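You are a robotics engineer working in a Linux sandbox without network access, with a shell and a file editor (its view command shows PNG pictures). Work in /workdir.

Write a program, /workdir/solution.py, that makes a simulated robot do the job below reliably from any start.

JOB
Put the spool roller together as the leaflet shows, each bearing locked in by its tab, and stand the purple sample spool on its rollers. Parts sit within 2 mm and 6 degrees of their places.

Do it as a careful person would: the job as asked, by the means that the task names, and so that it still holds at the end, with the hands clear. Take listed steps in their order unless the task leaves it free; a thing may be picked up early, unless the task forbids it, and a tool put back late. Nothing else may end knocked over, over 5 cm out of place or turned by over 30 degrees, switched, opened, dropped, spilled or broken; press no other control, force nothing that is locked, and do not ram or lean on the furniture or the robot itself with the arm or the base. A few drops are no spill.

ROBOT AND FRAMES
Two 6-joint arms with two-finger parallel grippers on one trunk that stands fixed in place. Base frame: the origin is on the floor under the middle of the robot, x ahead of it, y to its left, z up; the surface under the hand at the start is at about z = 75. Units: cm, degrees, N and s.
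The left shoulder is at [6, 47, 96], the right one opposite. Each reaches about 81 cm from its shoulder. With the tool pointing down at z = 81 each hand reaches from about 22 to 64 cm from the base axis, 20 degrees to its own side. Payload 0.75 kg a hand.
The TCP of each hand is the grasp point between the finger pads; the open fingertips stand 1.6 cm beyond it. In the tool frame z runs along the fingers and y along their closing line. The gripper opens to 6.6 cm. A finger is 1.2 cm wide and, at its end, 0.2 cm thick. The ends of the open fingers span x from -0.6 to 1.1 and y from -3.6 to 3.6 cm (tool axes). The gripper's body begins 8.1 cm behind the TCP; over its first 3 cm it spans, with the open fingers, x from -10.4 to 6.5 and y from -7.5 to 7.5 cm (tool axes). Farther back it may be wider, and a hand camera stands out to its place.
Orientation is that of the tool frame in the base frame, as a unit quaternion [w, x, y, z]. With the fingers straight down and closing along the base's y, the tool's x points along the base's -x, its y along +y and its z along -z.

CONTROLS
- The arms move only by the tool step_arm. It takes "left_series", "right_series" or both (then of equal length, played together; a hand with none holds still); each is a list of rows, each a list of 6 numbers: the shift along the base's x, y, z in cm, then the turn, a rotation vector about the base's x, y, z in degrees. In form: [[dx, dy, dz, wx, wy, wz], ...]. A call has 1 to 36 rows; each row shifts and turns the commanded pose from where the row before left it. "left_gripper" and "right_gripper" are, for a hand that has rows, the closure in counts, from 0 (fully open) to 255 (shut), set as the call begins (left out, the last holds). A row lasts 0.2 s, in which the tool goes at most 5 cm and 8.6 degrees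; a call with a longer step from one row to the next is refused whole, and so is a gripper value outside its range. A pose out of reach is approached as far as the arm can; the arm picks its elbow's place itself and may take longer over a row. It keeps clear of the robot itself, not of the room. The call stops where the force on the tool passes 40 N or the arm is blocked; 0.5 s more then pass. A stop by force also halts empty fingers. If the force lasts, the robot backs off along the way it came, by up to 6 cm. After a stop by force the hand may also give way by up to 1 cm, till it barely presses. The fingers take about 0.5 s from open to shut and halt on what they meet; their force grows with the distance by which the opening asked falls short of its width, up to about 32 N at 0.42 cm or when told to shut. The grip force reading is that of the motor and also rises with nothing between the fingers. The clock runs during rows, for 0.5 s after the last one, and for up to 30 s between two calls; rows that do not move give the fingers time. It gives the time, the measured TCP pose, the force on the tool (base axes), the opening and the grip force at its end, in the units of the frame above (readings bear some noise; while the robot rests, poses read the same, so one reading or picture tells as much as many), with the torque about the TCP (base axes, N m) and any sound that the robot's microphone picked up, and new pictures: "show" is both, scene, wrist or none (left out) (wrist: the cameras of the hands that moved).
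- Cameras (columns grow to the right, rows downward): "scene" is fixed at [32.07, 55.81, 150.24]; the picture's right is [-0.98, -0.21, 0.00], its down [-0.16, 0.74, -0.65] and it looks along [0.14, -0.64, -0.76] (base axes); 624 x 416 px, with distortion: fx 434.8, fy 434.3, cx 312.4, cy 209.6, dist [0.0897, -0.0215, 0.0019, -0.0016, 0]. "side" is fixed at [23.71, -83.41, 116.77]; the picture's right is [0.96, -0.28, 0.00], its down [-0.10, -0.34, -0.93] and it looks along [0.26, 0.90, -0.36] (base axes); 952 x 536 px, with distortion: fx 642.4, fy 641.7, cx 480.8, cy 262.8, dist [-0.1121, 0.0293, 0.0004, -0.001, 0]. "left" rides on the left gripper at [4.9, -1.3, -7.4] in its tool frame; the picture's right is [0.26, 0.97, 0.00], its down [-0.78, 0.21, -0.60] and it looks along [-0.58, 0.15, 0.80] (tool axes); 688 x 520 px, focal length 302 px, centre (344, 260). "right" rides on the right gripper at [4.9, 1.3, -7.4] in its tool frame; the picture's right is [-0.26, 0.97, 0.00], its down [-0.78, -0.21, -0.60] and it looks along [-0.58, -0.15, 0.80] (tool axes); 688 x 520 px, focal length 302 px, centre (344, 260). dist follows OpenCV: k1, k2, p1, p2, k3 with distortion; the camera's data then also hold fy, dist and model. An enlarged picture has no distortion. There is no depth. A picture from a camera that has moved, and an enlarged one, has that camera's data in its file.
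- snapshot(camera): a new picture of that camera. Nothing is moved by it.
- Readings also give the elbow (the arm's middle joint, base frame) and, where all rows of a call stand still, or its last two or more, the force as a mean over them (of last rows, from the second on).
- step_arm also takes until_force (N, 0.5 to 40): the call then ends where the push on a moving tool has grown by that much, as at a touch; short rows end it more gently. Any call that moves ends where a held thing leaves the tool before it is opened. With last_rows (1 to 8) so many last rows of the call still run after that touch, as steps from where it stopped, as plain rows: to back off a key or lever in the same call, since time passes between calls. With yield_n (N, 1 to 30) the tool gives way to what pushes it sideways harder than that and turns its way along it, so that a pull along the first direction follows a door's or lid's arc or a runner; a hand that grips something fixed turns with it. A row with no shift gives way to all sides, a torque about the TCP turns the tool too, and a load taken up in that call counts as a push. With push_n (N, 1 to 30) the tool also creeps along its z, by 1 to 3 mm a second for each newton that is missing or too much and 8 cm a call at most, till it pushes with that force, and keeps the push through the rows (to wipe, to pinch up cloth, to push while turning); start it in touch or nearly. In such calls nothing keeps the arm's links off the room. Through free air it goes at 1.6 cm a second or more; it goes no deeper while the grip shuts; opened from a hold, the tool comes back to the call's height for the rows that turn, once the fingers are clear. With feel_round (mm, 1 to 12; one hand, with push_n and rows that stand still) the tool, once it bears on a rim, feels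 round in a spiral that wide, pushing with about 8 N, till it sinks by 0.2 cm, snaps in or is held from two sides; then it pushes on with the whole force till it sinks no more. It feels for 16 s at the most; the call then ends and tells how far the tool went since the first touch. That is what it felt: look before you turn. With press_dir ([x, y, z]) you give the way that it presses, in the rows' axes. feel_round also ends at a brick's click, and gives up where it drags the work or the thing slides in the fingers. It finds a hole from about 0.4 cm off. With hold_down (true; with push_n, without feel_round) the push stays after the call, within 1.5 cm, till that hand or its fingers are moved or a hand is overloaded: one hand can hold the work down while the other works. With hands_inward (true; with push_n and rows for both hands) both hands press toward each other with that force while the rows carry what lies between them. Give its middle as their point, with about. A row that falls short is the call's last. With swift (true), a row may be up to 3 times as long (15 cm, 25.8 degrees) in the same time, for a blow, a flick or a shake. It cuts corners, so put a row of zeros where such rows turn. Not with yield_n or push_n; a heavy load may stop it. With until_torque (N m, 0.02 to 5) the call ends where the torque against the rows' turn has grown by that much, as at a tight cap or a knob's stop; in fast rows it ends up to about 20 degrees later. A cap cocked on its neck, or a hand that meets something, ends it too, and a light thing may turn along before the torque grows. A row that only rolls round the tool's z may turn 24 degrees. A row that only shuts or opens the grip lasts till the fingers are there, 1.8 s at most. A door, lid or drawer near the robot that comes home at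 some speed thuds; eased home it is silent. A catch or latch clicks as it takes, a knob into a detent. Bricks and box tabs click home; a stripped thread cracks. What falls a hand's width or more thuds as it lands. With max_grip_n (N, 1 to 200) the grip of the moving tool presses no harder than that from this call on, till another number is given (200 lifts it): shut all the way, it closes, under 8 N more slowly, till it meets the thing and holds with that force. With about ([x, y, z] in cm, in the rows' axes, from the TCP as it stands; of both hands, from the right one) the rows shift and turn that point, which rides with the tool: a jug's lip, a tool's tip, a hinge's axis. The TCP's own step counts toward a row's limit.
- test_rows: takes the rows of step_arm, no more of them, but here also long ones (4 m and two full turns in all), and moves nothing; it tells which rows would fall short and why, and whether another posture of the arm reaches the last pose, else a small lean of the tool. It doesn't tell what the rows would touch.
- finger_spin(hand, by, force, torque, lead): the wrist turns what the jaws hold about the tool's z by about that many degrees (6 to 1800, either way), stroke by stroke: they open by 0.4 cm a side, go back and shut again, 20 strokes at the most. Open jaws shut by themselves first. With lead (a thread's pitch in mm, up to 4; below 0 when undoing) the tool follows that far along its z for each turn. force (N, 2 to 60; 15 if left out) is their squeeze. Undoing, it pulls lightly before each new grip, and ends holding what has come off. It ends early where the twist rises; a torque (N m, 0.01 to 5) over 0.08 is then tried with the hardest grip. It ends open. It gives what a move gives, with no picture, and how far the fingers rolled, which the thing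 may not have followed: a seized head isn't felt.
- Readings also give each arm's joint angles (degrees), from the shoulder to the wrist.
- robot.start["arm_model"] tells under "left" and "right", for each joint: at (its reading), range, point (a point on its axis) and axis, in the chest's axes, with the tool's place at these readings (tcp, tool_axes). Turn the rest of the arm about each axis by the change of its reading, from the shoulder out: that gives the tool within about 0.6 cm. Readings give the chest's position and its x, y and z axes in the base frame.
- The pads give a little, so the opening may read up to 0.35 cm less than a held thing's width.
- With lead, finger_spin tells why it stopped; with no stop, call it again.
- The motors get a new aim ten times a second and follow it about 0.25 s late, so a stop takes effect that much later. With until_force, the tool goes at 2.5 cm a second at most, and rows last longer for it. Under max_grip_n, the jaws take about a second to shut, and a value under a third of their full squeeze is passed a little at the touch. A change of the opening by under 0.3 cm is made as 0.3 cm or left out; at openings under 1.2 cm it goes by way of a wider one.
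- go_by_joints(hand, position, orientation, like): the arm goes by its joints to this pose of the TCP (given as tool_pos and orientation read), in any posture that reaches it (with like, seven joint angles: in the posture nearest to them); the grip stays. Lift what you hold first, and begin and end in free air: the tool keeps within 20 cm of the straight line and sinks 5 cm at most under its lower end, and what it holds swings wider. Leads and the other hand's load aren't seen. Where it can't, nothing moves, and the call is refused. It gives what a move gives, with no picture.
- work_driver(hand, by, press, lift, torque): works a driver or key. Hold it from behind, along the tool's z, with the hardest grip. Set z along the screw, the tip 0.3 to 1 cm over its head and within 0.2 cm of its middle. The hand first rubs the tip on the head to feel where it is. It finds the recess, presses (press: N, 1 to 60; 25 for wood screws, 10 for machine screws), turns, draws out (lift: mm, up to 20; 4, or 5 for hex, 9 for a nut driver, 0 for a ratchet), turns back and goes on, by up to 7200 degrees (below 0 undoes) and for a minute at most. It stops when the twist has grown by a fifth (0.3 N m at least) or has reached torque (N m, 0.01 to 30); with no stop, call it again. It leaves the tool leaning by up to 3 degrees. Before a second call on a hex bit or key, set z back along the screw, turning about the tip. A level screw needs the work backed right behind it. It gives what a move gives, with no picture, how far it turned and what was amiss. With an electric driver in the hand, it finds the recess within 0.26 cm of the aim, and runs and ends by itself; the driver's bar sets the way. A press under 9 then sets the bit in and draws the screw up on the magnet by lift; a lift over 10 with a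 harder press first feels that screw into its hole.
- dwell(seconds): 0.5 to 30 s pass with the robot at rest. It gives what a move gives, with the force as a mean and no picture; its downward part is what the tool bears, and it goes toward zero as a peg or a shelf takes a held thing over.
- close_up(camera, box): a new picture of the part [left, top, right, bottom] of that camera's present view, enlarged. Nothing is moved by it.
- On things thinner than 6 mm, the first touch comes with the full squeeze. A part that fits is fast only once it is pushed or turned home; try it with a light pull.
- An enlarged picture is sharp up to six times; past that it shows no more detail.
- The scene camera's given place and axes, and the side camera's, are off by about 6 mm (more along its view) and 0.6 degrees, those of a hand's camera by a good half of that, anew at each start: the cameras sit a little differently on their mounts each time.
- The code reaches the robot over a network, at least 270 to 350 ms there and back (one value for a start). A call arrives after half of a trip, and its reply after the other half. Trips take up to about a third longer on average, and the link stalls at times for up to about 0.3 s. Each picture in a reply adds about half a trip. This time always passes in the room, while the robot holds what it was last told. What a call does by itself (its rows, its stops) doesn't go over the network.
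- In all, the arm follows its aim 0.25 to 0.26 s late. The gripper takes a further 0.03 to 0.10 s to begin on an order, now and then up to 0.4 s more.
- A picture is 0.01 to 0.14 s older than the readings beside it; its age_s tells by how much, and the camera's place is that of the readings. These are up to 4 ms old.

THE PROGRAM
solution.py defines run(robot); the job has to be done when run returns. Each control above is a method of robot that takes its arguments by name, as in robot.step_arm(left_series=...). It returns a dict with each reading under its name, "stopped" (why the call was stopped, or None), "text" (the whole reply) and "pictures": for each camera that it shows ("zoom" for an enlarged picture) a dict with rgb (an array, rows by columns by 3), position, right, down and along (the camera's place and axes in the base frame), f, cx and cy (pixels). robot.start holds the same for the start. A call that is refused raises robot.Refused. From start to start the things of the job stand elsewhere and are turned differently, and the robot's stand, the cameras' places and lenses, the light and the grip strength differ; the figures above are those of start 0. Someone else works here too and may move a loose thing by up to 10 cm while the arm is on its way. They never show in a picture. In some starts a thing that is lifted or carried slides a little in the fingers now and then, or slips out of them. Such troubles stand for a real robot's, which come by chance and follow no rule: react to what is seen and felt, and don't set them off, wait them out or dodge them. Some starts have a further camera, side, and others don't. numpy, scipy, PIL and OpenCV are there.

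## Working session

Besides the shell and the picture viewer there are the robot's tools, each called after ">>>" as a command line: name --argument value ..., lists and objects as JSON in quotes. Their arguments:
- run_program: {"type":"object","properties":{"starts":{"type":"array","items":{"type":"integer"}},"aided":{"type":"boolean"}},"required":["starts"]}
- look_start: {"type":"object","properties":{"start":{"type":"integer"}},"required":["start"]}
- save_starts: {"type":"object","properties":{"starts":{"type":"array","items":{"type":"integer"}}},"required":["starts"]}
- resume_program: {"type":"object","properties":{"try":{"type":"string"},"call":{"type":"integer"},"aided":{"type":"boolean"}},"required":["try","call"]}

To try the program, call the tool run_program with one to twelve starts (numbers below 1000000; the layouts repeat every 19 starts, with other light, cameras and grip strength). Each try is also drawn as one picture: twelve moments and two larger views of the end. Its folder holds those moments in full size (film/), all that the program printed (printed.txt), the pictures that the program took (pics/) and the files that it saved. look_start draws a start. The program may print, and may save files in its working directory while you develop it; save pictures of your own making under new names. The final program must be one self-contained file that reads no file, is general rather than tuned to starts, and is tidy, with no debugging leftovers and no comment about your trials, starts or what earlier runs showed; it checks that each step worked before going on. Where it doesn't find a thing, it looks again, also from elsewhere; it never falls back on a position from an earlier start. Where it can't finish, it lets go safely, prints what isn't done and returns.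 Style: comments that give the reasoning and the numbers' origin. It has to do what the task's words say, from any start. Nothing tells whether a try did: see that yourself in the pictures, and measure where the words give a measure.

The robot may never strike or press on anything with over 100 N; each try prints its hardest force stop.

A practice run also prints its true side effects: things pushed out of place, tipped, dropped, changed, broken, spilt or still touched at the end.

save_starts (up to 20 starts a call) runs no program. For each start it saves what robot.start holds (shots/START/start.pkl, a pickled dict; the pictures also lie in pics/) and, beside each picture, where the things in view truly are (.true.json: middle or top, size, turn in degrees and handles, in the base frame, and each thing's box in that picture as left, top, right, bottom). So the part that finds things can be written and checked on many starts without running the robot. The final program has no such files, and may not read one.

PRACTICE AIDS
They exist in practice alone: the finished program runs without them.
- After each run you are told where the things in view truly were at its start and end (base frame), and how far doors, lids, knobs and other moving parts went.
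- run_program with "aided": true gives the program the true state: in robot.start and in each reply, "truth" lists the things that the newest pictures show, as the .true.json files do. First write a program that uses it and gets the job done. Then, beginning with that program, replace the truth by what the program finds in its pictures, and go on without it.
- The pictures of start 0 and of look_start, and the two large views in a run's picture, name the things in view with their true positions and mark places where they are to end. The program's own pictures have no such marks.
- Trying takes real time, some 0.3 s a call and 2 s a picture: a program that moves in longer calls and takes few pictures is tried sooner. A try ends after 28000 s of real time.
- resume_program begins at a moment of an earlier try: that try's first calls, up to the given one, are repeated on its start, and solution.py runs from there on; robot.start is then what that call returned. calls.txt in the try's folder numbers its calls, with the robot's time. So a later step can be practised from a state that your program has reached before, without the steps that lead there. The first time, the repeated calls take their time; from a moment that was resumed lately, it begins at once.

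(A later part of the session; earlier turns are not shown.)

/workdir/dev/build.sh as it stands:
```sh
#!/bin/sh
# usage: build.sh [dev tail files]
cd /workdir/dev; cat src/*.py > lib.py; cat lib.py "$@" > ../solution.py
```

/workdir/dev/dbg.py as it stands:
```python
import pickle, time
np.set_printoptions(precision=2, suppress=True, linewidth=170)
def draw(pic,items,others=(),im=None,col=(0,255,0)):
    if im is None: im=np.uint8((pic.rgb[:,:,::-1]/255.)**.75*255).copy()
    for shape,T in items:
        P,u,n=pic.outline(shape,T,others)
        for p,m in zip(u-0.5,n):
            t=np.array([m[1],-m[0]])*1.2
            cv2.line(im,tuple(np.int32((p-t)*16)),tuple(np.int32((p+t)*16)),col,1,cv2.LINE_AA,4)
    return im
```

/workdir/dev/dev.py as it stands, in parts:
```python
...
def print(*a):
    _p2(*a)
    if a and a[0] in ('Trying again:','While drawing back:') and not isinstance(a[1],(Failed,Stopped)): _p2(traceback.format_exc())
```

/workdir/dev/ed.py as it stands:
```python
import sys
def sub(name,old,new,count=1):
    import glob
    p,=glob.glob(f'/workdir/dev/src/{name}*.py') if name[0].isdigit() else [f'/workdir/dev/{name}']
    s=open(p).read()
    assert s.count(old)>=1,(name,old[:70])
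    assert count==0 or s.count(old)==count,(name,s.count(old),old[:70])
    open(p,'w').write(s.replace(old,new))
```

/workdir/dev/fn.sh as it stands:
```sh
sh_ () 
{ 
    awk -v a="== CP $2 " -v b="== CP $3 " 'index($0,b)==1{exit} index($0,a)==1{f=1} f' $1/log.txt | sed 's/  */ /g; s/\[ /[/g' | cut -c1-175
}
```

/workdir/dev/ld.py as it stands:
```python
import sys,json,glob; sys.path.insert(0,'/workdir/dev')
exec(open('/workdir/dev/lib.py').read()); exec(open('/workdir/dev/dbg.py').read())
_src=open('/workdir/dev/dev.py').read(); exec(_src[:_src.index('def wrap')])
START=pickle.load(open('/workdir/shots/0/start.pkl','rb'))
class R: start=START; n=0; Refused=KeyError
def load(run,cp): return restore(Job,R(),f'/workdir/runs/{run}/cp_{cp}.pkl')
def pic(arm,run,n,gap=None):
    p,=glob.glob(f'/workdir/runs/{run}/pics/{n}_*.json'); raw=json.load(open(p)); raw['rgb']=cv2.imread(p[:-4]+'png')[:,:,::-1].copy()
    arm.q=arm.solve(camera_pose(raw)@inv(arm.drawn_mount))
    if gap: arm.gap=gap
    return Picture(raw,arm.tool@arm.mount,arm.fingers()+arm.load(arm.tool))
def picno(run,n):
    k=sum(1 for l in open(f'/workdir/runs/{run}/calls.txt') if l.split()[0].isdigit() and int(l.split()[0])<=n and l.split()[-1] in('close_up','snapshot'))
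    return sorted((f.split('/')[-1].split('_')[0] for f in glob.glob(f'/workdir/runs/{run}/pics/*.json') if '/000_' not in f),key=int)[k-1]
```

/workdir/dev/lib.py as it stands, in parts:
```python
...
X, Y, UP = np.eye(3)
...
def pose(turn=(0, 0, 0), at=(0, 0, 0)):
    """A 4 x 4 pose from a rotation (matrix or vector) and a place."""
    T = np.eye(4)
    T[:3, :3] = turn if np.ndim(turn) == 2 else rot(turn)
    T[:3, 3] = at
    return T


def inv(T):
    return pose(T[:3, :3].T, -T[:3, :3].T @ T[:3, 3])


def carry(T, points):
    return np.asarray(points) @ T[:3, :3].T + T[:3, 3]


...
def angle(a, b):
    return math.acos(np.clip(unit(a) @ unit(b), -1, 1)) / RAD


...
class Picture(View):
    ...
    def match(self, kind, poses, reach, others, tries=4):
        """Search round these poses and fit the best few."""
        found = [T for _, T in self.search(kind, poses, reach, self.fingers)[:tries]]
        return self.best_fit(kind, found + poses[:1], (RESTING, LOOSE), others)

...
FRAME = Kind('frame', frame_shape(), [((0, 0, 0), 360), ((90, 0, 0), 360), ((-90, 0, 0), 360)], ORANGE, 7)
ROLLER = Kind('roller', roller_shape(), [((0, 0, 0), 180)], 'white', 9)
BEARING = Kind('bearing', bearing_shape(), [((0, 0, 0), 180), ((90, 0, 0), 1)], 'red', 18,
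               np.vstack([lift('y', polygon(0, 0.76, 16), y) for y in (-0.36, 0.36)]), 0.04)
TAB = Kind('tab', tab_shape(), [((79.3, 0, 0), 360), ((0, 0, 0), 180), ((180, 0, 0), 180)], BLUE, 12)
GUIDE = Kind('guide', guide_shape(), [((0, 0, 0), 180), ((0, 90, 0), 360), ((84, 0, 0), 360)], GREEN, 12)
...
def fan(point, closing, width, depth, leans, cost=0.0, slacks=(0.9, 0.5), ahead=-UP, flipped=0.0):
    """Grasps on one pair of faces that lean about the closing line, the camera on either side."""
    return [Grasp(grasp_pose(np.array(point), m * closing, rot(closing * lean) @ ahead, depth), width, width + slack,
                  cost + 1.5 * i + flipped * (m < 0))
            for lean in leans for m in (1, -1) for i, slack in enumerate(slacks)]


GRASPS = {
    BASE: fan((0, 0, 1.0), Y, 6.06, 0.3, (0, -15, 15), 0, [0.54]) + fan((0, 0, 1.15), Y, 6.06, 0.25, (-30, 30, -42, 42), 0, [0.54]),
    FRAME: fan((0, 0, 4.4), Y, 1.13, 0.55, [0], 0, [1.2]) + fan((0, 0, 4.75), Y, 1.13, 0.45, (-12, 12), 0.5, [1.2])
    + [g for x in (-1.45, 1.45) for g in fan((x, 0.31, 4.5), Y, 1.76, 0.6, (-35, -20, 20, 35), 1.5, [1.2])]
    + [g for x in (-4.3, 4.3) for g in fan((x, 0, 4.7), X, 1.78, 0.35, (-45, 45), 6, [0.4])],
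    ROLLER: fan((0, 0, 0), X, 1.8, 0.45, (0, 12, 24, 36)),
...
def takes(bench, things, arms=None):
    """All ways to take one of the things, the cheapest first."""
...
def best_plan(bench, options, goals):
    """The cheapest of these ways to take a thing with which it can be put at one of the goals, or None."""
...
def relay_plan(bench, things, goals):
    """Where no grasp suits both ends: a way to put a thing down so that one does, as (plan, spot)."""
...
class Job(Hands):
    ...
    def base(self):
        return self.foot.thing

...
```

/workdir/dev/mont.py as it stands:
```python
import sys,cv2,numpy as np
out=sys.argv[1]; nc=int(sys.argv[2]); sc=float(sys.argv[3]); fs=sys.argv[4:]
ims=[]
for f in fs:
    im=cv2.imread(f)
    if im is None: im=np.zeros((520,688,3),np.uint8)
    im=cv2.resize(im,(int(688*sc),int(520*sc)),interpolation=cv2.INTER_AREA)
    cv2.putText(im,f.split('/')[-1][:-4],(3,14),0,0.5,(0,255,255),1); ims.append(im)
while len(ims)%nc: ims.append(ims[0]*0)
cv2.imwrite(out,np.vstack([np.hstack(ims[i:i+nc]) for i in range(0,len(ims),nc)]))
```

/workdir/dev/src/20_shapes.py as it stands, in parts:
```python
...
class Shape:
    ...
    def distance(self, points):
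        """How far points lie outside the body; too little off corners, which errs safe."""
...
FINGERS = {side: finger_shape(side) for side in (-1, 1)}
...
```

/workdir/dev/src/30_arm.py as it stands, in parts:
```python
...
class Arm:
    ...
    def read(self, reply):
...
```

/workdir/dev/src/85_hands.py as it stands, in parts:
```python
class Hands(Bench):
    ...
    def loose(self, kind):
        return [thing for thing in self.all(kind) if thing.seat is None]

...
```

```bash
cd /workdir/runs; . ../dev/fn.sh; sh_ 028_start100 173 258; for r in 028_*; do echo $r $(grep -A9 "tilt_in" $r/log.txt | grep -c press); done
```

```text
== CP 173 build_in roller t 388 cpu 51 pics 68
 look roller True [47.95 -36.73 76.69] [0. -0.06 -0. -0.05 -0. 0.18] sp 0.00 sh 0.84 vw 1.00 col 0.95 p035_look_roller
 take 176 right roller cost 1.0 w 1.80 gap 2.70 lean 0 [47.95 -36.73 76.69]
 last look 0.95 p036_lastlook
 took gap 1.66 miss [0. 0.06 0.04 -0.05 0. 0. ]
 hold 189 True [0.14 0. 0.17 0. -0.85 -0.09] raw [0.09 -0.01 0.28 -0. -0.86 -0.09] lean 0 sp 0.06 sh 0.90 vw 0.77 col 0.78 p037_hold
 assembly 190 right True [0.04 -0.03 0. 0.57 0.04 0.1 ] z 75.00 whole 0.93 sp 0.04 sh 0.90 vw 0.59 col 0.97 p038_asm
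 tilt_in 190
 glide 193 [-0.08 -0.05 2.6 -11.75 0.09 -0.05] F [-0.1 0.2 1.5]
 glide 194 [0.13 0.22 2.64 -11.99 0.18 -0.05] F [-3.1 -3.7 0.5]
 glide 195 [-0.01 0.11 1.75 0.21 0.39 0.35] F [4.4 4.5 -2. ]
 glide 196 [0.02 0.03 0.97 0.21 -0.24 -0.3 ] F [1.2 0.1 1.5]
 seat 196
 glide 197 [0.06 0.1 0.22 0.05 0.08 0.02] F [-3.1 -2.7 0.3]
 glide 198 [0.07 0.13 0.09 0.21 -0.25 0.02] F [-0.3 -0.8 8.7]
 assembly 203 right True [-0.08 0.05 -0.01 0.13 0.3 -0.03] z 74.99 whole 0.87 sp 0.06 sh 0.92 vw 0.82 col 0.99 p039_asm
 sits 204 right roller True [0.03 0.01 -0.03 -0.32 -0. 0.11] sp 0.00 sh 0.95 vw 0.80 col 0.92 p040_sits
== CP 204 build_in roller t 456 cpu 56 pics 75
 look roller True [50.07 9.42 76.69] [-0.11 0.02 -0.01 -0.01 0. 0.07] sp 0.12 sh 0.90 vw 0.99 col 0.99 p041_look_roller
 take 208 left roller cost 3.7 w 1.80 gap 2.70 lean 24 [50.07 9.42 76.69]
 last look 0.99 p042_lastlook
 took gap 1.66 miss [-0. -0.05 0.05 0.01 -0. -0. ]
 hold 218 True [-0.11 0.01 -0. -0.06 0.31 -0.12] raw [-0.15 0.02 0.07 -0.06 0.3 -0.12] lean 26 sp 0.23 sh 0.83 vw 0.85 col 0.60 p043_hold
 assembly 219 left True [-0.02 -0.04 0. -0.27 -0.37 0.28] z 74.99 whole 0.86 sp 0.07 sh 0.89 vw 0.41 col 0.98 p044_asm
 tilt_in 219
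 glide 223 [-0.03 -0.14 3.02 -12.33 -0.39 -0.04] F [0.8 -1.2 1.4]
 glide 224 [-0.09 0.19 2.56 -12.06 0.05 0.05] F [3.4 -6.7 -1.8]
 glide 225 [0.14 0.13 2.2 -0.25 -0.13 0.19] F [-3.8 7.1 0.2]
 glide 226 [-0. -0.15 1.61 -0.64 -0.1 -0.12] F [-1.2 2.7 2.1]
 seat 226
 glide 227 [-0.04 -0.14 1.31 -0.47 0.08 -0.06] F [-3.5 8.8 1. ]
 glide 228 [0.03 -0.31 1.26 -0.69 0. 0.34] F [-4.2 8.3 4.6]
 press 229 [-0.14 0.21 0.4 0.49 0.49 0.35] F [-0.8 -1.1 4.1]
 press 230 [-0.14 0.19 0.35 0.4 0.41 0.35] F [-0.3 -5.3 6.8]
 press 231 [-0.15 0.18 0.38 0.19 0.3 0.59] F [4.6 -5. 6.8]
 press 232 [-0.16 0.21 0.35 0.29 0.35 0.43] F [2. -10. 7.]
 press 233 [-0.17 0.16 0.35 0.11 0.36 0.49] F [4.2 -5.7 8.6]
 press 234 [-0.17 0.17 0.35 0.21 0.11 0.46] F [4.2 -8.2 8. ]
Trying again: the roller does not go down
 recover 234 [(1.66, array([-21.01, -15.66, 6.7 , -11.31, 0.47, 3.84]))]
== CP 235 build_in roller t 527 cpu 59 pics 80
 hold 237 True [0.05 -0.06 0.06 0.46 -3.85 1.4 ] raw [0.04 -0.06 0.07 0.43 -3.86 1.43] lean 27 sp 0.17 sh 0.71 vw 0.82 col 0.67 p045_hold
 assembly 238 left True [-0.16 0.24 0.01 -0.2 0.12 -0.41] z 75.00 whole 0.90 sp 0.07 sh 0.89 vw 0.43 col 1.00 p046_asm
 tilt_in 238
 glide 241 [-0.05 -0.21 3.15 -12.34 -0.17 0.21] F [0.2 -1.6 1.6]
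 glide 242 [-0.17 0.18 2.57 -12.22 0.35 -0.21] F [2.5 -7.3 -1.9]
 glide 244 [0.11 0.09 2.36 -0.44 -0.11 0.4 ] F [-3.5 8.4 2. ]
 glide 245 [0.17 -0.24 2.08 -1.24 -0.31 0.16] F [-3.8 8.3 4.5]
 seat 245
 glide 246 [0.22 -0.35 2.1 -0.67 -0.23 -0.25] F [-4.3 10.5 4.7]
 press 247 [-0.14 0.19 1.03 0.77 0.66 0.07] F [1. -3.4 0.9]
 press 248 [-0.1 0.75 0.3 1.68 1.26 0.13] F [-1.5 -1.4 2.7]
 press 249 [-0.12 0.7 0.22 1.42 1.19 0.18] F [7.5 -9.9 7.6]
 press 250 [-0.12 0.72 0.2 1.27 1.35 0.13] F [4.3 -9.5 7.4]
 press 251 [-0.13 0.7 0.22 1.08 1.36 0.19] F [2.8 -1.8 6.4]
 press 252 [-0.13 0.71 0.2 1.03 1.41 0.01] F [0.9 -1.2 6.7]
 assembly 257 left True [0.05 0.56 -0. 0.19 -0.04 -0.02] z 75.00 whole 0.85 sp 0.11 sh 0.90 vw 0.81 col 0.93 p047_asm
 sits 258 left roller True [-0. 0.1 0.07 0.02 0. 0.56] sp 0.03 sh 0.90 vw 0.72 col 0.90 p048_sits
028_start100 5
028_start101 0
028_start102 0
028_start103 0
028_start104 0
028_start105 2
028_start106 3
028_start107 0
028_start108 0
028_start109 1
028_start110 0
028_start111 1
```

```bash
cd /workdir/runs; . ../dev/fn.sh; sh_ 028_start109 569 99999 | cut -c1-150 | head -60; cat ../dev/off.py | head -40
```

```text
== CP 569 build_in tab t 1150 cpu 112 pics 162
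 look tab True [47.71 -39.74 75.86] [0.02 -0.06 0.01 0.02 0.04 -0.06] sp 0.00 sh 0.98 vw 1.00 col 1.00 p120_look_tab
 take 573 right tab cost 12.8 w 2.20 gap 2.70 lean 41 [47.71 -39.74 75.86]
 last look 1.00 p121_lastlook
Trying again: the fingers do not get round the tab
 recover 582 [(2.7, array([0.14, -0.08, -0.59, 0.94, 0.3 , -0.19]))]
== CP 583 build_in tab t 1180 cpu 114 pics 165
 look tab True [47.74 -39.97 75.86] [0.03 -0.23 0. 0.06 -0.04 0.13] sp 0.00 sh 0.97 vw 1.00 col 1.00 p122_look_tab
 FIND AGAIN tab [47.74 -39.97 75.86]
 scan right [47.74 -39.97 76. ] t 1190 cpu 116 ['tab']
 recognise right tab YES [47.71 -39.98 75.82] sp 0.00 sh 0.96 vw 0.88 col 0.98 p123_rec_tab_y
 scan right [47.74 -39.97 76. ] t 1194 cpu 117 []
Trying again: no grasp suits the tab
 recover 591 [(6.59, array([4.49, -1.09, -19.2 , 4.75, -1.31, -41.53]))]
== CP 591 build_in tab t 1194 cpu 117 pics 170
 FIND AGAIN tab [47.72 -39.97 75.84]
 scan right [47.72 -39.97 76. ] t 1201 cpu 117 ['tab']
 recognise right tab YES [47.69 -39.97 75.86] sp 0.00 sh 0.99 vw 1.00 col 1.00 p124_rec_tab_y
 scan right [47.72 -39.97 76. ] t 1206 cpu 119 []
Trying again: no grasp suits the tab
 recover 596 [(6.59, array([4.7 , -1.04, -19.29, 4.96, -1.05, -41.2 ]))]
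== CP 596 build_in tab t 1206 cpu 119 pics 173
 FIND AGAIN tab [47.69 -39.97 75.85]
 scan right [47.69 -39.97 76. ] t 1212 cpu 119 ['tab']
 recognise right tab YES [47.69 -39.96 75.84] sp 0.00 sh 0.99 vw 0.88 col 1.00 p125_rec_tab_y
 scan right [47.69 -39.97 76. ] t 1217 cpu 120 []
Trying again: no grasp suits the tab
 recover 601 [(6.59, array([4.66, -0.96, -19.37, 4.98, -1.18, -41.59]))]
== CP 601 build_in tab t 1217 cpu 120 pics 176
 FIND AGAIN tab [47.69 -39.96 75.84]
 scan right [47.69 -39.96 76. ] t 1224 cpu 120 ['tab']
 recognise right tab YES [47.7 -39.95 75.86] sp 0.00 sh 0.99 vw 1.00 col 1.00 p126_rec_tab_y
 scan right [47.69 -39.96 76. ] t 1228 cpu 121 []
Trying again: no grasp suits the tab
 recover 606 [(6.59, array([4.77, -0.97, -19.35, 4.8 , -1.27, -41.47]))]
== CP 606 build_in tab t 1228 cpu 121 pics 179
 FIND AGAIN tab [47.7 -39.96 75.85]
 scan right [47.7 -39.96 76. ] t 1235 cpu 122 ['tab']
 recognise right tab YES [47.7 -39.97 75.84] sp 0.00 sh 0.98 vw 0.88 col 1.00 p127_rec_tab_y
 scan right [47.7 -39.96 76. ] t 1239 cpu 123 []
Trying again: no grasp suits the tab
 recover 611 [(6.59, array([4.8 , -1.02, -19.23, 4.91, -1.29, -41.2 ]))]
== CP 611 build_in tab t 1239 cpu 123 pics 182
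 FIND AGAIN tab [47.7 -39.97 75.84]
 scan right [47.7 -39.97 76. ] t 1246 cpu 123 ['tab']
 recognise right tab YES [47.71 -39.95 75.87] sp 0.00 sh 0.98 vw 1.00 col 1.00 p128_rec_tab_y
 scan right [47.7 -39.97 76. ] t 1251 cpu 124 []
Trying again: no grasp suits the tab
Traceback (most recent call last):
 File "solution.py", line 2252, in finish
 try: f()
 ~^^
 File "solution.py", line 2115, in work
 self.recover(in_a_row)
 ~~~~~~~~~~~~^^^^^^^^^^
 File "solution.py", line 2210, in g
 if before: before(self,*a,**k)
 ~~~~~~^^^^^^^^^^^^^
 File "solution.py", line 2259, in _abort
 if NF[0]>0 and (NF[0]>9 or n>6 or b.robot.t>2600): raise KeyboardInterrupt('dev abort')
# offline planner check on the survey checkpoints
import sys,pickle,glob,time; sys.path.insert(0,'/workdir/dev')
from lib import *
np.set_printoptions(precision=1,suppress=True,linewidth=170)
KINDS={k.name:k for k in PARTS}
START=pickle.load(open('/workdir/shots/0/start.pkl','rb'))
class R: start=START
def load(path,cls=Bench):
    d=pickle.load(open(path,'rb')); b=cls(R())
    b.things=[Thing(KINDS[k],T) for k,T,c in d['things']]; b.trays=d['trays']
    b.walls.append((CLUTTER, pose(at=(max(tray[0, 3] for tray in b.trays), 0, 0))))
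    for a,s in zip(b.arms,d['arms']): a.drawn_mount=s['drawn']; a.set_errors(s['errors']); a.q=s['q']
    return b
CPS={int(p.split('start')[1].split('/')[0])%19:p for p in sorted(glob.glob('/workdir/runs/01[67]*/cp_survey.pkl'))}
def rehearse(b,T):
    base=b.all(BASE)[0]; base.T=T; out=[]
    for st in leaflet(Place(BASE,np.eye(4),[])):
        for _ in st:
            free=[p for p in st if not p.thing]; kind=st[0].kind; loose=[t for t in b.all(kind) if t.seat is None]
            goals=[T@p.T for p in free]; pl=best_plan(b,takes(b,loose),goals)
            if pl is None:
                t0=time.time(); pl,spot=relay_plan(b,loose,goals)
                if pl:
                    out.append('[relay %s %.1f w%.1f lean %d to %s %ds]'%(pl.arm.name[0],pl.cost,pl.grasp.width,angle((pl.thing.T@pl.grasp.pose)[:3,2],-UP),spot[:2,3],time.time()-t0)); pl.thing.T=spot; pl=best_plan(b,takes(b,[pl.thing]),goals)
            if pl is None:
                th,p=loose[0],free[0]; out.append(kind.name[:2]+':NONE')
            else:
                th=pl.thing; c,i,turn=best_stance(pl.arm,kind,goals,pl.grasp,b.bodies(th)); p=free[i]
                out.append('%s%s%.0f(%d/%d)'%(kind.name[:2],pl.arm.name[0].upper(),pl.cost,angle((th.T@pl.grasp.pose)[:3,2],-UP),angle((goals[i]@turn@pl.grasp.pose)[:3,2],-UP)))
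            p.thing=th; th.seat=p.T; th.T=T@p.T
    return ' '.join(out)
if __name__=='__main__':
  for l in map(int,sys.argv[1:]) if sys.argv[1:] else sorted(CPS):
    b=load(CPS[l]); t=time.time(); base=b.all(BASE)[0]
    mid=(b.trays[0][:3,3]+b.trays[1][:3,3])/2; x=min(t[0,3] for t in b.trays)-3.4
    goals=[pose((0,0,h),(max(x,34),mid[1]-np.clip(mid[1],-1.5,1.5),TABLE)) for h in (0,)]
    pl=best_plan(b,takes(b,[base]),goals) or relay_plan(b,[base],goals); print(l,'base',base.T[:2,3],round(heading(base.T)),'->',goals[0][:2,3],(pl.arm.name,round(pl.cost,1),round(angle(pl.grasp.pose[:3,2],-UP))) if isinstance(pl,Plan) else ('relay',pl[0] and (pl[0].cost,pl[1][:2,3],heading(pl[1]))))
    print('   ',rehearse(b,goals[0]),'%.0fs'%(time.time()-t),flush=True)
```

```bash
cd /workdir/runs; python3 ../dev/mont.py /tmp/m.png 3 0.6 028_start109/p120_look_tab.jpg 028_start109/p121_lastlook.jpg 028_start109/p123_rec_tab_y.jpg
```

```text
(no output)
```

View /tmp/m.png

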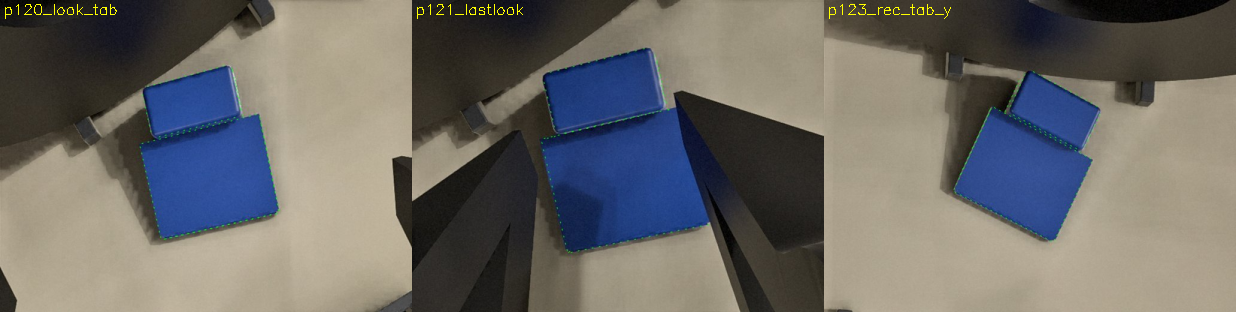

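```bash
cd /workdir/runs; python3 - <<'E'
import glob,re,collections
rows=[]
for f in sorted(glob.glob('02[258]_*/log.txt')):
    L=open(f).read().split('\n')
    for i,l in enumerate(L):
        m=re.match(r' take (\d+) (\w+) (\w+) cost ([\d.]+) w ([\d.]+) gap ([\d.]+) lean (\d+)',l)
        if m:
            res='ok'
            for k in L[i+1:]:
                if k.startswith('Trying'): res=k[14:60]; break
                if k.startswith(('== CP',' take')): break
            rows.append((m.group(3),float(m.group(4)),m.group(5),m.group(6),m.group(7),res,f[:12]))
for r in sorted(rows,key=lambda r:-r[1])[:32]: print(r)
print(len(rows), collections.Counter(r[0] for r in rows))
for lo,hi in ((0,3),(3,5),(5,7),(7,9),(9,99)):
    s=[r for r in rows if lo<=r[1]<hi and r[6][:3]=='028']; print(lo,hi,len(s),sum(r[5]!='ok' for r in s))
E
```

```text
('bearing', 14.8, '2.20', '3.10', '35', 'stopped in row 31 (right hand): the held thing', '025_start93/')
('bearing', 13.6, '2.20', '3.10', '45', 'ok', '025_start94/')
('tab', 12.8, '2.20', '2.70', '41', 'the fingers do not get round the tab', '028_start109')
('base', 12.5, '6.06', '6.60', '42', 'ok', '028_start102')
('bearing', 12.1, '2.20', '3.10', '45', 'ok', '025_start93/')
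('bearing', 12.1, '2.20', '3.10', '45', 'the bearing does not show between the fingers', '028_start104')
('bearing', 11.7, '2.20', '3.10', '27', 'ok', '028_start110')
('bearing', 10.4, '0.70', '1.60', '24', 'the bearing is no longer there', '025_start93/')
('tab', 9.5, '2.20', '2.70', '19', 'ok', '025_start97/')
('tab', 9.2, '2.20', '2.70', '41', 'ok', '025_start90/')
('tab', 8.7, '2.20', '3.10', '19', 'ok', '028_start101')
('bearing', 8.5, '2.20', '3.10', '25', 'ok', '022_start81/')
('tab', 8.3, '2.20', '2.70', '29', 'ok', '025_start95/')
('bearing', 8.2, '0.70', '1.20', '12', 'the bearing is no longer there', '025_start93/')
('bearing', 8.2, '2.20', '3.10', '32', 'ok', '025_start97/')
('tab', 8.0, '2.20', '3.10', '19', 'the tab does not go in', '022_start76/')
('tab', 7.8, '2.20', '3.10', '18', 'the tab does not go in', '022_start82/')
('frame', 7.8, '1.13', '2.33', '54', 'ok', '025_start91/')
('tab', 7.7, '2.20', '2.70', '29', 'ok', '022_start84/')
('guide', 7.6, '1.00', '1.90', '30', 'ok', '022_start81/')
('tab', 7.6, '2.20', '3.10', '19', 'ok', '028_start102')
('tab', 7.5, '2.20', '3.10', '19', 'ok', '025_start96/')
('tab', 7.5, '1.20', '2.20', '24', 'ok', '028_start102')
('tab', 7.4, '2.20', '3.10', '29', 'ok', '025_start95/')
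('tab', 7.3, '2.20', '3.10', '28', 'ok', '022_start79/')
('guide', 7.3, '1.00', '1.90', '30', 'the base has been moved', '022_start81/')
('spool', 7.3, '5.00', '6.60', '30', 'ok', '025_start96/')
('tab', 7.1, '2.20', '3.10', '19', 'ok', '025_start99/')
('tab', 7.0, '2.20', '3.10', '18', 'the tab does not go in', '022_start77/')
('tab', 7.0, '2.20', '3.10', '29', 'ok', '028_start108')
('bearing', 6.8, '0.70', '1.60', '24', 'the bearing is no longer there', '025_start93/')
('tab', 6.8, '2.20', '3.10', '29', 'the tab does not go in', '028_start110')
545 Counter({'bearing': 152, 'tab': 147, 'frame': 76, 'roller': 72, 'base': 39, 'spool': 30, 'guide': 29})
0 3 100 5
3 5 65 4
5 7 19 2
7 9 4 0
9 99 4 2
```

```bash
cd /workdir/dev; cat > /tmp/e1.py <<'E'
from ed import sub
sub('50',"""UP, 1.2, 0, [lean], 2, [1.0], -Y)],
""","""UP, 1.2, 0, [lean], 2, [1.0], -Y)]
    + fan((0, 0, 1.8), X, 3.0, 0.2, (-15, 15), 3, ahead=-Y) + fan((0, 0, 1.8), X, 3.0, 0.05, (-30, 30, -45, 45), 3, ahead=-Y),
""")
E
PYTHONPATH=. python3 /tmp/e1.py; ./build.sh; cat > t14.py <<'E'
exec(open('ld.py').read())
for cp in (569,591):
    b=load('028_start109',cp); free=[p for p in b.groups[4] if not p.thing]; goals=[b.base.T@p.T for p in free]
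    things=b.loose(TAB); t=time.time()
    pl=best_plan(b,takes(b,things),goals); print(len(things),pl and (pl.cost,pl.grasp.width))
    print([(round(p.cost,1),p.grasp.width,p.grasp.gap,round(angle((p.thing.T@p.grasp.pose)[:3,2],-UP))) for p in takes(b,things)[:8]])
    pl,spot=relay_plan(b,things,goals); print('relay',pl and (pl.cost,pl.arm.name,pl.grasp.width,pl.grasp.gap,angle((pl.thing.T@pl.grasp.pose)[:3,2],-UP),spot[:3,3]),time.time()-t)
E
python3 t14.py
```

```text
1 None
[(np.float64(6.0), 2.2, 2.7, 41), (np.float64(7.2), 2.2, 2.7, 41), (np.float64(8.2), 3.0, 3.9, 26), (np.float64(8.5), 3.0, 3.9, 41), (np.float64(9.0), 3.0, 3.9, 41), (np.float64(9.7), 3.0, 3.5, 26), (np.float64(10.0), 3.0, 3.5, 41), (np.float64(10.5), 3.0, 3.5, 41)]
relay (np.float64(18.880222386577923), 'right', 2.2, 2.7, 40.805116806004676, array([ 39.05, -26.17,  75.53])) 1.8803808689117432
1 None
[(np.float64(8.3), 3.0, 3.9, 41), (np.float64(8.8), 3.0, 3.9, 26), (np.float64(9.3), 3.0, 3.9, 41), (np.float64(9.8), 3.0, 3.5, 41), (np.float64(10.3), 3.0, 3.5, 26), (np.float64(10.8), 3.0, 3.5, 41)]
relay (np.float64(23.305213518459475), 'right', 3.0, 3.9, 40.70607106926136, array([ 39.21, -26.19,  75.53])) 4.910868167877197
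```

```bash
cd /workdir/dev; cat > t14.py <<'E'
exec(open('ld.py').read())
b=load('028_start109',569); a=b.right
for kind in (TAB,BEARING,GUIDE,FRAME,ROLLER):
  seen=set()
  for g in GRASPS[kind]:
    U=pose(at=(0,0,100))
    key=(round(g.width,2),round(g.gap,2),tuple(np.round(np.abs(g.pose[:3,2]),2)),round(g.pose[2,2],2))
    if key in seen: continue
    seen.add(key)
    c=lambda gap,sh=0: min(min(kind.shape.distance(carry(g.pose@pose(at=(0,s*gap/2,sh)),f.skin)).min(), f.distance(carry(inv(g.pose@pose(at=(0,s*gap/2,sh))),kind.shape.skin)).min()) for s,f in FINGERS.items())
    o,s,s2=c(g.gap),c(g.width),c(g.gap,0.15)
    if o<(g.gap-g.width)/2-0.05 or s<-0.03 or s2<0.1: print(kind.name,key[:2],g.pose[:3,2],'open %.2f shut %.2f deeper %.2f'%(o,s,s2))
E
python3 t14.py
```

```text
tab (2.2, 3.1) [ 0.  0. -1.] open 0.35 shut 0.00 deeper 0.20
tab (2.2, 3.1) [ 0.    0.26 -0.97] open 0.24 shut 0.00 deeper 0.11
tab (2.2, 3.1) [ 0.    0.5  -0.87] open 0.39 shut 0.00 deeper 0.26
tab (2.2, 3.1) [ 0.    0.64 -0.77] open 0.30 shut 0.00 deeper 0.20
tab (2.2, 3.1) [ 0.    0.77 -0.64] open 0.27 shut 0.00 deeper 0.20
tab (2.2, 3.1) [ 0.    0.87 -0.5 ] open 0.27 shut 0.00 deeper 0.21
tab (2.2, 3.1) [ 0.    0.97 -0.26] open 0.36 shut 0.00 deeper 0.31
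tab (2.2, 3.1) [ 0.  1. -0.] open 0.25 shut 0.00 deeper 0.22
tab (2.2, 3.1) [0.   0.97 0.26] open 0.14 shut 0.00 deeper 0.13
tab (2.2, 2.7) [0.   0.97 0.26] open 0.14 shut 0.00 deeper 0.07
tab (2.2, 3.1) [0.   0.87 0.5 ] open 0.11 shut -0.06 deeper 0.13
tab (2.2, 2.7) [0.   0.87 0.5 ] open -0.04 shut -0.06 deeper -0.05
tab (1.2, 2.2) [-0.57 -0.82  0.  ] open 0.02 shut 0.00 deeper -0.10
tab (1.2, 2.2) [-0.34 -0.94  0.  ] open 0.02 shut 0.00 deeper -0.12
tab (1.2, 2.2) [ 0. -1.  0.] open 0.02 shut 0.00 deeper -0.13
frame (1.13, 2.33) [ 0.  0. -1.] open 0.16 shut -0.00 deeper 0.12
frame (1.13, 2.33) [ 0.21  0.   -0.98] open 0.28 shut -0.00 deeper 0.27
frame (1.76, 2.96) [ 0.57  0.   -0.82] open 0.55 shut 0.00 deeper 0.55
frame (1.76, 2.96) [ 0.34  0.   -0.94] open 0.55 shut 0.00 deeper 0.56
frame (1.78, 2.18) [ 0.   -0.71 -0.71] open 0.13 shut -0.01 deeper 0.06
```

```bash
cd /workdir/dev; cat > /tmp/e1.py <<'E'
from ed import sub
sub('50',"(75, 90, 105, 120)) + fan(","(75, 90, 105)) + fan((0, 0, 3.35), X, 2.2, 0.25, [116], 1, [0.9])\n    + fan(")
E
PYTHONPATH=. python3 /tmp/e1.py; ./build.sh; python3 t14.py | grep "0.44\|0.9 "; cd ../runs; . ../dev/fn.sh; grep -n "== CP" 028_start102/log.txt | head -8; awk '/== CP .* place_base/{f=1} /build_in roller/{exit} f' 028_start102/log.txt | sed 's/  */ /g' | cut -c1-170 | grep -v glide
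```

```text
tab (2.2, 3.1) [0.   0.9  0.44] open 0.11 shut -0.00 deeper 0.12
1:== CP 0 get_ready t 0 cpu 1 pics 0
76:== CP 123 place_base t 293 cpu 58 pics 74
89:== CP 166 place_base t 389 cpu 62 pics 82
97:== CP 196 build_in frame t 449 cpu 64 pics 87
103:== CP 204 build_in frame t 472 cpu 66 pics 90
121:== CP 233 build_in frame t 529 cpu 69 pics 97
141:== CP 275 build_in roller t 611 cpu 73 pics 104
160:== CP 316 build_in roller t 707 cpu 79 pics 113
== CP 123 place_base t 293 cpu 58 pics 74
 look base True [49.96 -4.65 75.66] [ 0.22 -0.09 0.01 -0.04 -0.23 -0.04] sp 0.21 sh 0.96 vw 0.94 col 0.90 p035_look_base
 take 127 left base cost 12.5 w 6.06 gap 6.60 lean 42 [49.96 -4.65 75.66]
 last look 0.87 p036_lastlook
 took gap 6.01 miss [-0.08 0. 0.15 0. 0.12 0. ]
 put_down 137 base [49.45 -4.37 75. ]
 hold 140 True [-0.03 0.01 -0.04 0.35 -0.39 -0.35] raw [-0.02 0.01 -0.07 0.36 -0.39 -0.36] lean 43 sp 0.03 sh 0.88 vw 0.61 col 1.00 p037_hold
 look base True [49.46 -4.51 75.66] [-0.03 -0.08 -0.05 0.07 -0.2 -0.08] sp 0.16 sh 0.96 vw 0.91 col 1.00 p038_look_base
 look base True [49.41 -4.28 75.64] [-0.04 0.23 -0.02 0.02 0.1 0.06] sp 0.20 sh 0.99 vw 0.82 col 0.95 p039_look_base
 take 154 right base cost 2.9 w 6.06 gap 6.60 lean 15 [49.41 -4.28 75.64]
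 last look 0.89 p040_lastlook
Trying again: the fingers do not get round the base
 recover 165 [(6.57, array([ 0.29, 0.33, -0.7 , -0.5 , 0.62, 0.12]))]
== CP 166 place_base t 389 cpu 62 pics 82
 look base True [49.37 -4.39 75.64] [-0.05 -0.11 0. 0.11 -0.02 -0.14] sp 0.26 sh 0.98 vw 0.95 col 0.97 p041_look_base
 take 170 right base cost 3.5 w 6.06 gap 6.60 lean 15 [49.37 -4.39 75.64]
 last look 0.96 p042_lastlook
 took gap 6.01 miss [ 0.03 0. -0.03 0. -0.1 0. ]
 put_down 184 base [48.03 -2.87 75. ]
 hold 186 True [-0.09 -0.01 0. -0.14 -0.49 -0.14] raw [-0.12 -0.01 0.05 -0.14 -0.48 -0.13] lean 15 sp 0.18 sh 0.94 vw 0.57 col 0.85 p043_hold
 look base True [48.13 -2.63 75.64] [ 0.15 0.07 -0.09 -0.42 0.13 -0.09] sp 0.00 sh 0.98 vw 0.80 col 0.96 p044_look_base
== CP 196 build_in frame t 449 cpu 64 pics 87
 look frame True [51.4 10.46 77.9 ] [ 0.08 0.1 0.02 0.01 -0.02 0.15] sp 0.00 sh 0.90 vw 0.88 col 0.46 p045_look_frame
 take 200 left frame cost 4.2 w 1.76 gap 2.96 lean 20 [51.4 10.46 77.9 ]
 last look 0.26 p046_lastlook
Trying again: the frame is no longer there
 recover 203 [(3.0, array([ 0.05, 0.04, -2.11, 0.08, -0.15, -0.12]))]
== CP 204 build_in frame t 472 cpu 66 pics 90
 look frame True [51.41 10.46 77.9 ] [ 0.01 -0.01 -0. -0.11 -0.04 -0.05] sp 0.00 sh 0.97 vw 0.96 col 0.94 p047_look_frame
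 take 208 left frame cost 4.2 w 1.76 gap 2.96 lean 20 [51.41 10.46 77.9 ]
 last look 0.89 p048_lastlook
 took gap 1.68 miss [ 0.08 0. 0.08 0. -0.22 0. ]
 hold 217 True [ 0.05 0.02 0.01 -0.14 0.02 -0.24] raw [ 0.05 0.02 0.01 -0.13 0.01 -0.24] lean 20 sp 0.00 sh 0.94 vw 0.81 col 0.97 p049_hold
 assembly 218 left True [ 0.1 0. 0.01 -0.12 0.2 0.08] z 75.00 whole 1.00 sp 0.29 sh 1.00 vw 0.45 col 0.97 p050_asm
 peck 218
 press 222 [ 0.24 0.08 1.01 -0.23 -0.7 -0.09] F [ 4.5 -6.6 7.5]
 seat 225
 press 227 [ 0.05 -0.13 0.01 -0.26 -0.47 -0.01] F [ 3. -3.6 5.3]
 assembly 232 left True [-0.01 0.01 -0. 0.08 -0.02 0.06] z 75.00 whole 0.96 sp 0.38 sh 0.99 vw 0.69 col 0.98 p051_asm
 sits 233 left frame True [-0.02 -0.03 0.01 0.2 -0.09 -0.01] sp 0.00 sh 0.96 vw 0.94 col 0.96 p052_sits
== CP 233 build_in frame t 529 cpu 69 pics 97
 look frame True [ 51.38 -19.15 77.9 ] [-0.07 -0.02 -0. -0.02 -0.11 -0.05] sp 0.00 sh 0.96 vw 0.86 col 0.95 p053_look_frame
 take 238 right frame cost 2.4 w 1.13 gap 2.33 lean 12 [ 51.38 -19.15 77.9 ]
 last look 0.95 p054_lastlook
 took gap 1.05 miss [-0.02 0. 0.05 0. -0.14 0. ]
 hold 252 True [ 0. 0.04 0.01 -0.53 -0.23 0.13] raw [ 0. 0.04 0.01 -0.53 -0.23 0.13] lean 12 sp 0.04 sh 0.96 vw 0.65 col 0.98 p055_hold
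 assembly 254 right True [-0.06 0.05 -0.01 0.01 -0.04 -0. ] z 74.99 whole 0.92 sp 0.55 sh 0.90 vw 0.40 col 1.00 p056_asm
 peck 255
 press 261 [-0.13 -0.18 0.92 -0.15 0.08 -0.05] F [3.8 4.9 8.6]
 press 267 [ 0.4 0.32 0.12 0.74 -0.72 -0.24] F [-3.6 -3.7 0.6]
 seat 267
 assembly 274 right True [-0.33 -0.37 -0. -0.02 -0.17 -0.34] z 74.99 whole 0.93 sp 0.44 sh 0.99 vw 0.46 col 0.97 p057_asm
 sits 275 right frame True [-0.01 -0.01 -0.02 0.37 -0.12 -0.06] sp 0.10 sh 0.95 vw 0.86 col 1.00 p058_sits
```

```bash
cd /workdir/runs; python3 ../dev/mont.py /tmp/m.png 3 0.6 028_start102/p040_lastlook.jpg 028_start102/p045_look_frame.jpg 028_start102/p046_lastlook.jpg; . ../dev/fn.sh; sh_ 028_start103 114 150 | head -20; grep -n "== CP" 028_start104/log.txt | head -4;  sh_ 028_start104 87 99999 | head -70 | cut -c1-130
```

```text
== CP 114 build_in frame t 268 cpu 48 pics 56
 look frame True [36. -14.29 77.9 ] [-0.08 0.01 -0. 0.02 -0.03 -0.01] sp 0.02 sh 0.93 vw 0.98 col 0.94 p025_look_frame
 take 117 right frame cost 1.7 w 1.13 gap 2.33 lean 0 [36. -14.29 77.9 ]
 last look 0.89 p026_lastlook
Trying again: the fingers shut to the wrong width for the frame
 recover 128 [(2.38, array([-0.11, 0.12, 0.1 , -0.31, -0.07, -0.22]))]
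== CP 129 build_in frame t 295 cpu 49 pics 59
 look frame True [34.16 12.27 77.9 ] [-0.02 0.01 0. 0.02 -0.01 0.04] sp 0.00 sh 0.90 vw 0.90 col 1.00 p027_look_frame
 take 134 left frame cost 1.7 w 1.13 gap 2.33 lean 0 [34.16 12.27 77.9 ]
 last look 0.89 p028_lastlook
 took gap 1.06 miss [0.07 0. -0.02 0. -0.05 0. ]
 hold 144 True [-0.02 0.01 0.01 -0.31 -0.01 0.04] raw [-0.01 0.01 0. -0.32 -0.01 0.04] lean 0 sp 0.00 sh 0.94 vw 0.67 col 0.93 p029_hold
 assembly 146 left True [0.07 0.02 0.01 -0.13 0. -0.08] z 75.01 whole 0.95 sp 0.48 sh 0.95 vw 0.45 col 0.97 p030_asm
 peck 147
 glide 149 [-0.02 0.03 0.98 0.05 0.09 -0.03] F [0.8 -0.2 1.4]
 glide 150 [0.02 -0.03 0.33 -0.18 -0.04 -0. ] F [0.9 -1.3 0.3]
 seat 150
 glide 151 [0.04 -0.07 0.01 -0.06 -0.04 0. ] F [-4.9 6.9 3.7]
 assembly 156 left True [0.04 -0.02 -0.01 0.04 -0.03 0.07] z 75.00 whole 0.92 sp 0.52 sh 0.98 vw 0.55 col 0.98 p031_asm
 sits 157 left frame True [-0.01 -0.04 0.03 0.11 -0.02 0.02] sp 0.00 sh 0.92 vw 0.88 col 1.00 p032_sits
1:== CP 0 get_ready t 0 cpu 1 pics 0
52:== CP 87 place_base t 204 cpu 44 pics 50
53:== CP 87 build_in frame t 204 cpu 44 pics 50
119:== CP 188 build_in frame t 377 cpu 50 pics 63
== CP 87 place_base t 204 cpu 44 pics 50
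== CP 87 build_in frame t 204 cpu 44 pics 50
 look frame True [32.22 -15.27 77.9 ] [0.03 -0.05 -0. 0.05 0.02 -0.05] sp 0.00 sh 0.92 vw 0.98 col 0.91 p020_look_frame
 take 90 right frame cost 1.7 w 1.13 gap 2.33 lean 0 [32.22 -15.27 77.9 ]
 last look 0.82 p021_lastlook
 took gap 1.06 miss [-0.07 0. 0.01 0. 0.06 0. ]
 hold 103 True [-0.01 -0.2 -0.02 2.06 -0.04 0.12] raw [-0.01 -0.21 -0.02 2.05 -0.04 0.12] lean 0 sp 0.00 sh 0.94 vw 0.69 col 0.67 
 assembly 104 right True [-0.05 -0.08 0.01 -0.03 0.24 0.06] z 75.01 whole 0.99 sp 0.45 sh 0.99 vw 0.42 col 1.00 p023_asm
 peck 104
 glide 106 [-0.16 0.05 1. 0.1 0.13 -0.16] F [1.3 0.4 4.6]
 glide 108 [0.03 -0.04 1.08 -0.02 0.13 0.07] F [-0.4 -0.4 2.1]
 glide 109 [-0.03 -0.16 0.99 -0.24 0.25 0.18] F [-0.5 0.5 9.9]
 press 110 [-0.05 -0.18 0.99 -0.36 0.37 0.18] F [0.1 0.6 7.9]
 glide 112 [0.14 -0.09 1.03 -0.24 0.14 -0.05] F [-0.5 1.1 1.8]
 glide 114 [0.11 0.12 1. -0.02 0.02 -0.05] F [-3.2 -3.1 3. ]
 glide 115 [-0.03 -0.04 0.98 -0.24 0.26 -0.05] F [-4.4 -5.3 7.1]
 press 116 [-0.11 -0.11 0.99 -0.47 0.38 -0.05] F [1.4 3.2 8. ]
 glide 118 [-0.08 -0.01 1.04 -0.25 0.14 0.07] F [-0.4 -0.9 -0.4]
 glide 119 [-0.22 -0.16 1. -0.47 0.38 -0.05] F [-3.8 -3.5 7. ]
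 press 120 [-0.22 -0.19 1. -0.58 0.38 -0.16] F [1.5 1.9 7.6]
 glide 122 [-0.15 0.02 1.02 -0.02 0.14 -0.05] F [0.7 -0.4 4.3]
 glide 123 [-0.24 -0.08 0.98 -0.24 0.37 -0.04] F [0. -1.3 12.7]
 press 124 [-0.23 -0.1 0.98 -0.36 0.37 -0.05] F [1.6 2.1 9.7]
 hold 126 True [-0.03 0.11 -0. -1.55 -0.36 0.09] raw [-0.03 0.11 -0.01 -1.56 -0.36 0.09] lean 2 sp 0.02 sh 0.94 vw 0.67 col 0.69 p
 assembly 127 right True [-0.01 -0.01 -0. 0.01 -0. 0.01] z 75.01 whole 0.99 sp 0.40 sh 0.99 vw 0.42 col 1.00 p025_asm
 glide 129 [0.12 -0.09 1.02 -0.05 0.16 -0.07] F [0. 1.2 2.4]
 glide 130 [0.07 -0.14 1.01 -0.16 0.28 -0.07] F [-1.3 -2.4 10.4]
 press 131 [0.07 -0.15 1.01 -0.39 0.4 -0.07] F [2.4 5.2 9.3]
 glide 133 [0.01 0.11 1.04 -0.16 0.17 -0.07] F [-0.8 -0.3 2. ]
 glide 134 [-0.21 -0.15 1.02 -0.39 0.29 -0.07] F [-2.1 -2.6 4.8]
 press 135 [-0.25 -0.18 1.02 -0.73 0.53 -0.07] F [1.7 1.8 7.2]
 glide 137 [0.05 0.13 1.16 0.06 -0.06 -0.3 ] F [0.6 0.6 0.9]
 glide 138 [-0.05 0.02 1. -0.28 0.29 -0.19] F [1. 0.1 10.4]
 press 139 [-0.05 0. 1. -0.5 0.3 -0.3 ] F [1.1 3.1 8. ]
 glide 141 [-0.06 0.13 1.21 0.07 0.28 -0.3 ] F [-0.1 0.5 0.9]
 glide 142 [-0.04 -0.11 1. -0.51 0.18 -0.07] F [-1. -2. 7.]
 press 143 [-0.05 -0.1 1. -0.5 0.29 -0.07] F [1. 0.1 6. ]
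 hold 145 True [-0.02 0.02 -0. -0.31 -0.25 0.06] raw [-0.02 0.02 -0.01 -0.31 -0.25 0.06] lean 1 sp 0.00 sh 0.94 vw 0.66 col 0.67 p
 assembly 146 right True [0.01 0.01 0. 0.01 -0.01 0.01] z 75.01 whole 0.98 sp 0.45 sh 0.98 vw 0.41 col 1.00 p027_asm
 glide 148 [-0.06 -0.03 1.13 -0.08 0.03 0.2 ] F [-2.8 -3.2 0. ]
 glide 149 [-0.16 -0.08 1.01 -0.19 0.15 -0.03] F [-1. -2.3 10.4]
 press 150 [-0.15 -0.08 1.01 -0.19 0.15 -0.03] F [-0.6 0. 6. ]
 glide 152 [-0.24 -0.22 1.24 -0.53 0.38 -0.03] F [0.4 -0.3 1.3]
 glide 154 [0.03 0.06 1.02 -0.07 0.15 -0.04] F [-0.5 -2.3 1.8]
 glide 156 [0.12 -0.06 1.02 0.04 -0.09 -0.04] F [0.2 0.2 1.1]
 glide 157 [0.07 -0.12 0.99 -0.07 0.03 -0.15] F [-1. -2.1 10.3]
 press 158 [0.08 -0.12 0.99 -0.07 0.03 -0.04] F [0.9 0.6 6. ]
 glide 160 [0.12 -0.11 1.11 0.04 -0.09 -0.15] F [-0.3 0.6 1.2]
 glide 162 [0.22 0.13 0.99 -0.07 0.03 -0.04] F [-2.7 -3.5 2.2]
 glide 163 [0.08 -0.04 1.02 -0.19 0.15 -0.04] F [-3.7 -4.7 6.7]
 press 164 [0.01 -0.13 1. -0.41 0.38 -0.04] F [1.4 1.1 6.4]
 glide 166 [-0.06 0.18 1.18 0.04 0.14 0.08] F [0.6 0.8 1.6]
 glide 167 [-0.09 0.21 0.99 -0.07 0.38 0.07] F [-0.7 -1.2 9.8]
 press 168 [-0.1 0.21 0.99 -0.18 0.5 0.07] F [0.2 1.6 7.2]
 hold 170 True [-0.03 -0.01 -0.01 0.12 -0.39 -0.09] raw [-0.03 -0.01 -0.01 0.12 -0.39 -0.09] lean 1 sp 0.00 sh 0.95 vw 0.66 col 0.
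 assembly 171 right True [-0.02 0.02 0.01 -0. 0. -0. ] z 75.01 whole 0.99 sp 0.49 sh 0.99 vw 0.42 col 1.00 p029_asm
 glide 173 [-0.09 0.13 1.01 -0.07 0.09 0.06] F [1.2 1.5 5.2]
 glide 174 [-0.23 -0.06 1. -0.4 0.33 0.06] F [-2.4 -3.7 6.7]
 press 175 [-0.25 -0.07 1. -0.63 0.45 0.06] F [3.3 4.3 10.1]
 glide 177 [-0.09 0.05 1.06 0.16 -0.14 -0.05] F [-1.5 -3.4 1.5]
 glide 179 [-0.04 -0.15 1.05 0.05 -0.03 -0.05] F [0.1 -1.6 2.7]
 glide 180 [-0.12 -0.46 0.78 -0.29 0.32 0.06] F [-3.6 -5. 6.5]
 press 181 [0.1 -0.23 0.31 0.05 -0.14 0.05] F [1.9 2.3 1.1]
 seat 181
 glide 182 [0.1 -0.22 -0.01 0.05 -0.14 0.04] F [2.3 1. 5.5]
 assembly 187 right True [-0.1 -0.09 -0.01 -0.08 0.01 0.02] z 75.01 whole 0.96 sp 0.60 sh 0.99 vw 0.67 col 1.00 p030_asm
 sits 188 right frame True [-0. -0.02 0.01 -0.06 0.07 0.07] sp 0.00 sh 0.94 vw 0.98 col 0.95 p031_sits
== CP 188 build_in frame t 377 cpu 50 pics 63
 look frame True [32.94 12.79 77.9 ] [0.01 -0. 0. 0.03 0. 0.05] sp 0.00 sh 0.91 vw 0.90 col 0.98 p032_look_frame
 take 193 left frame cost 1.7 w 1.13 gap 2.33 lean 0 [32.94 12.79 77.9 ]
```

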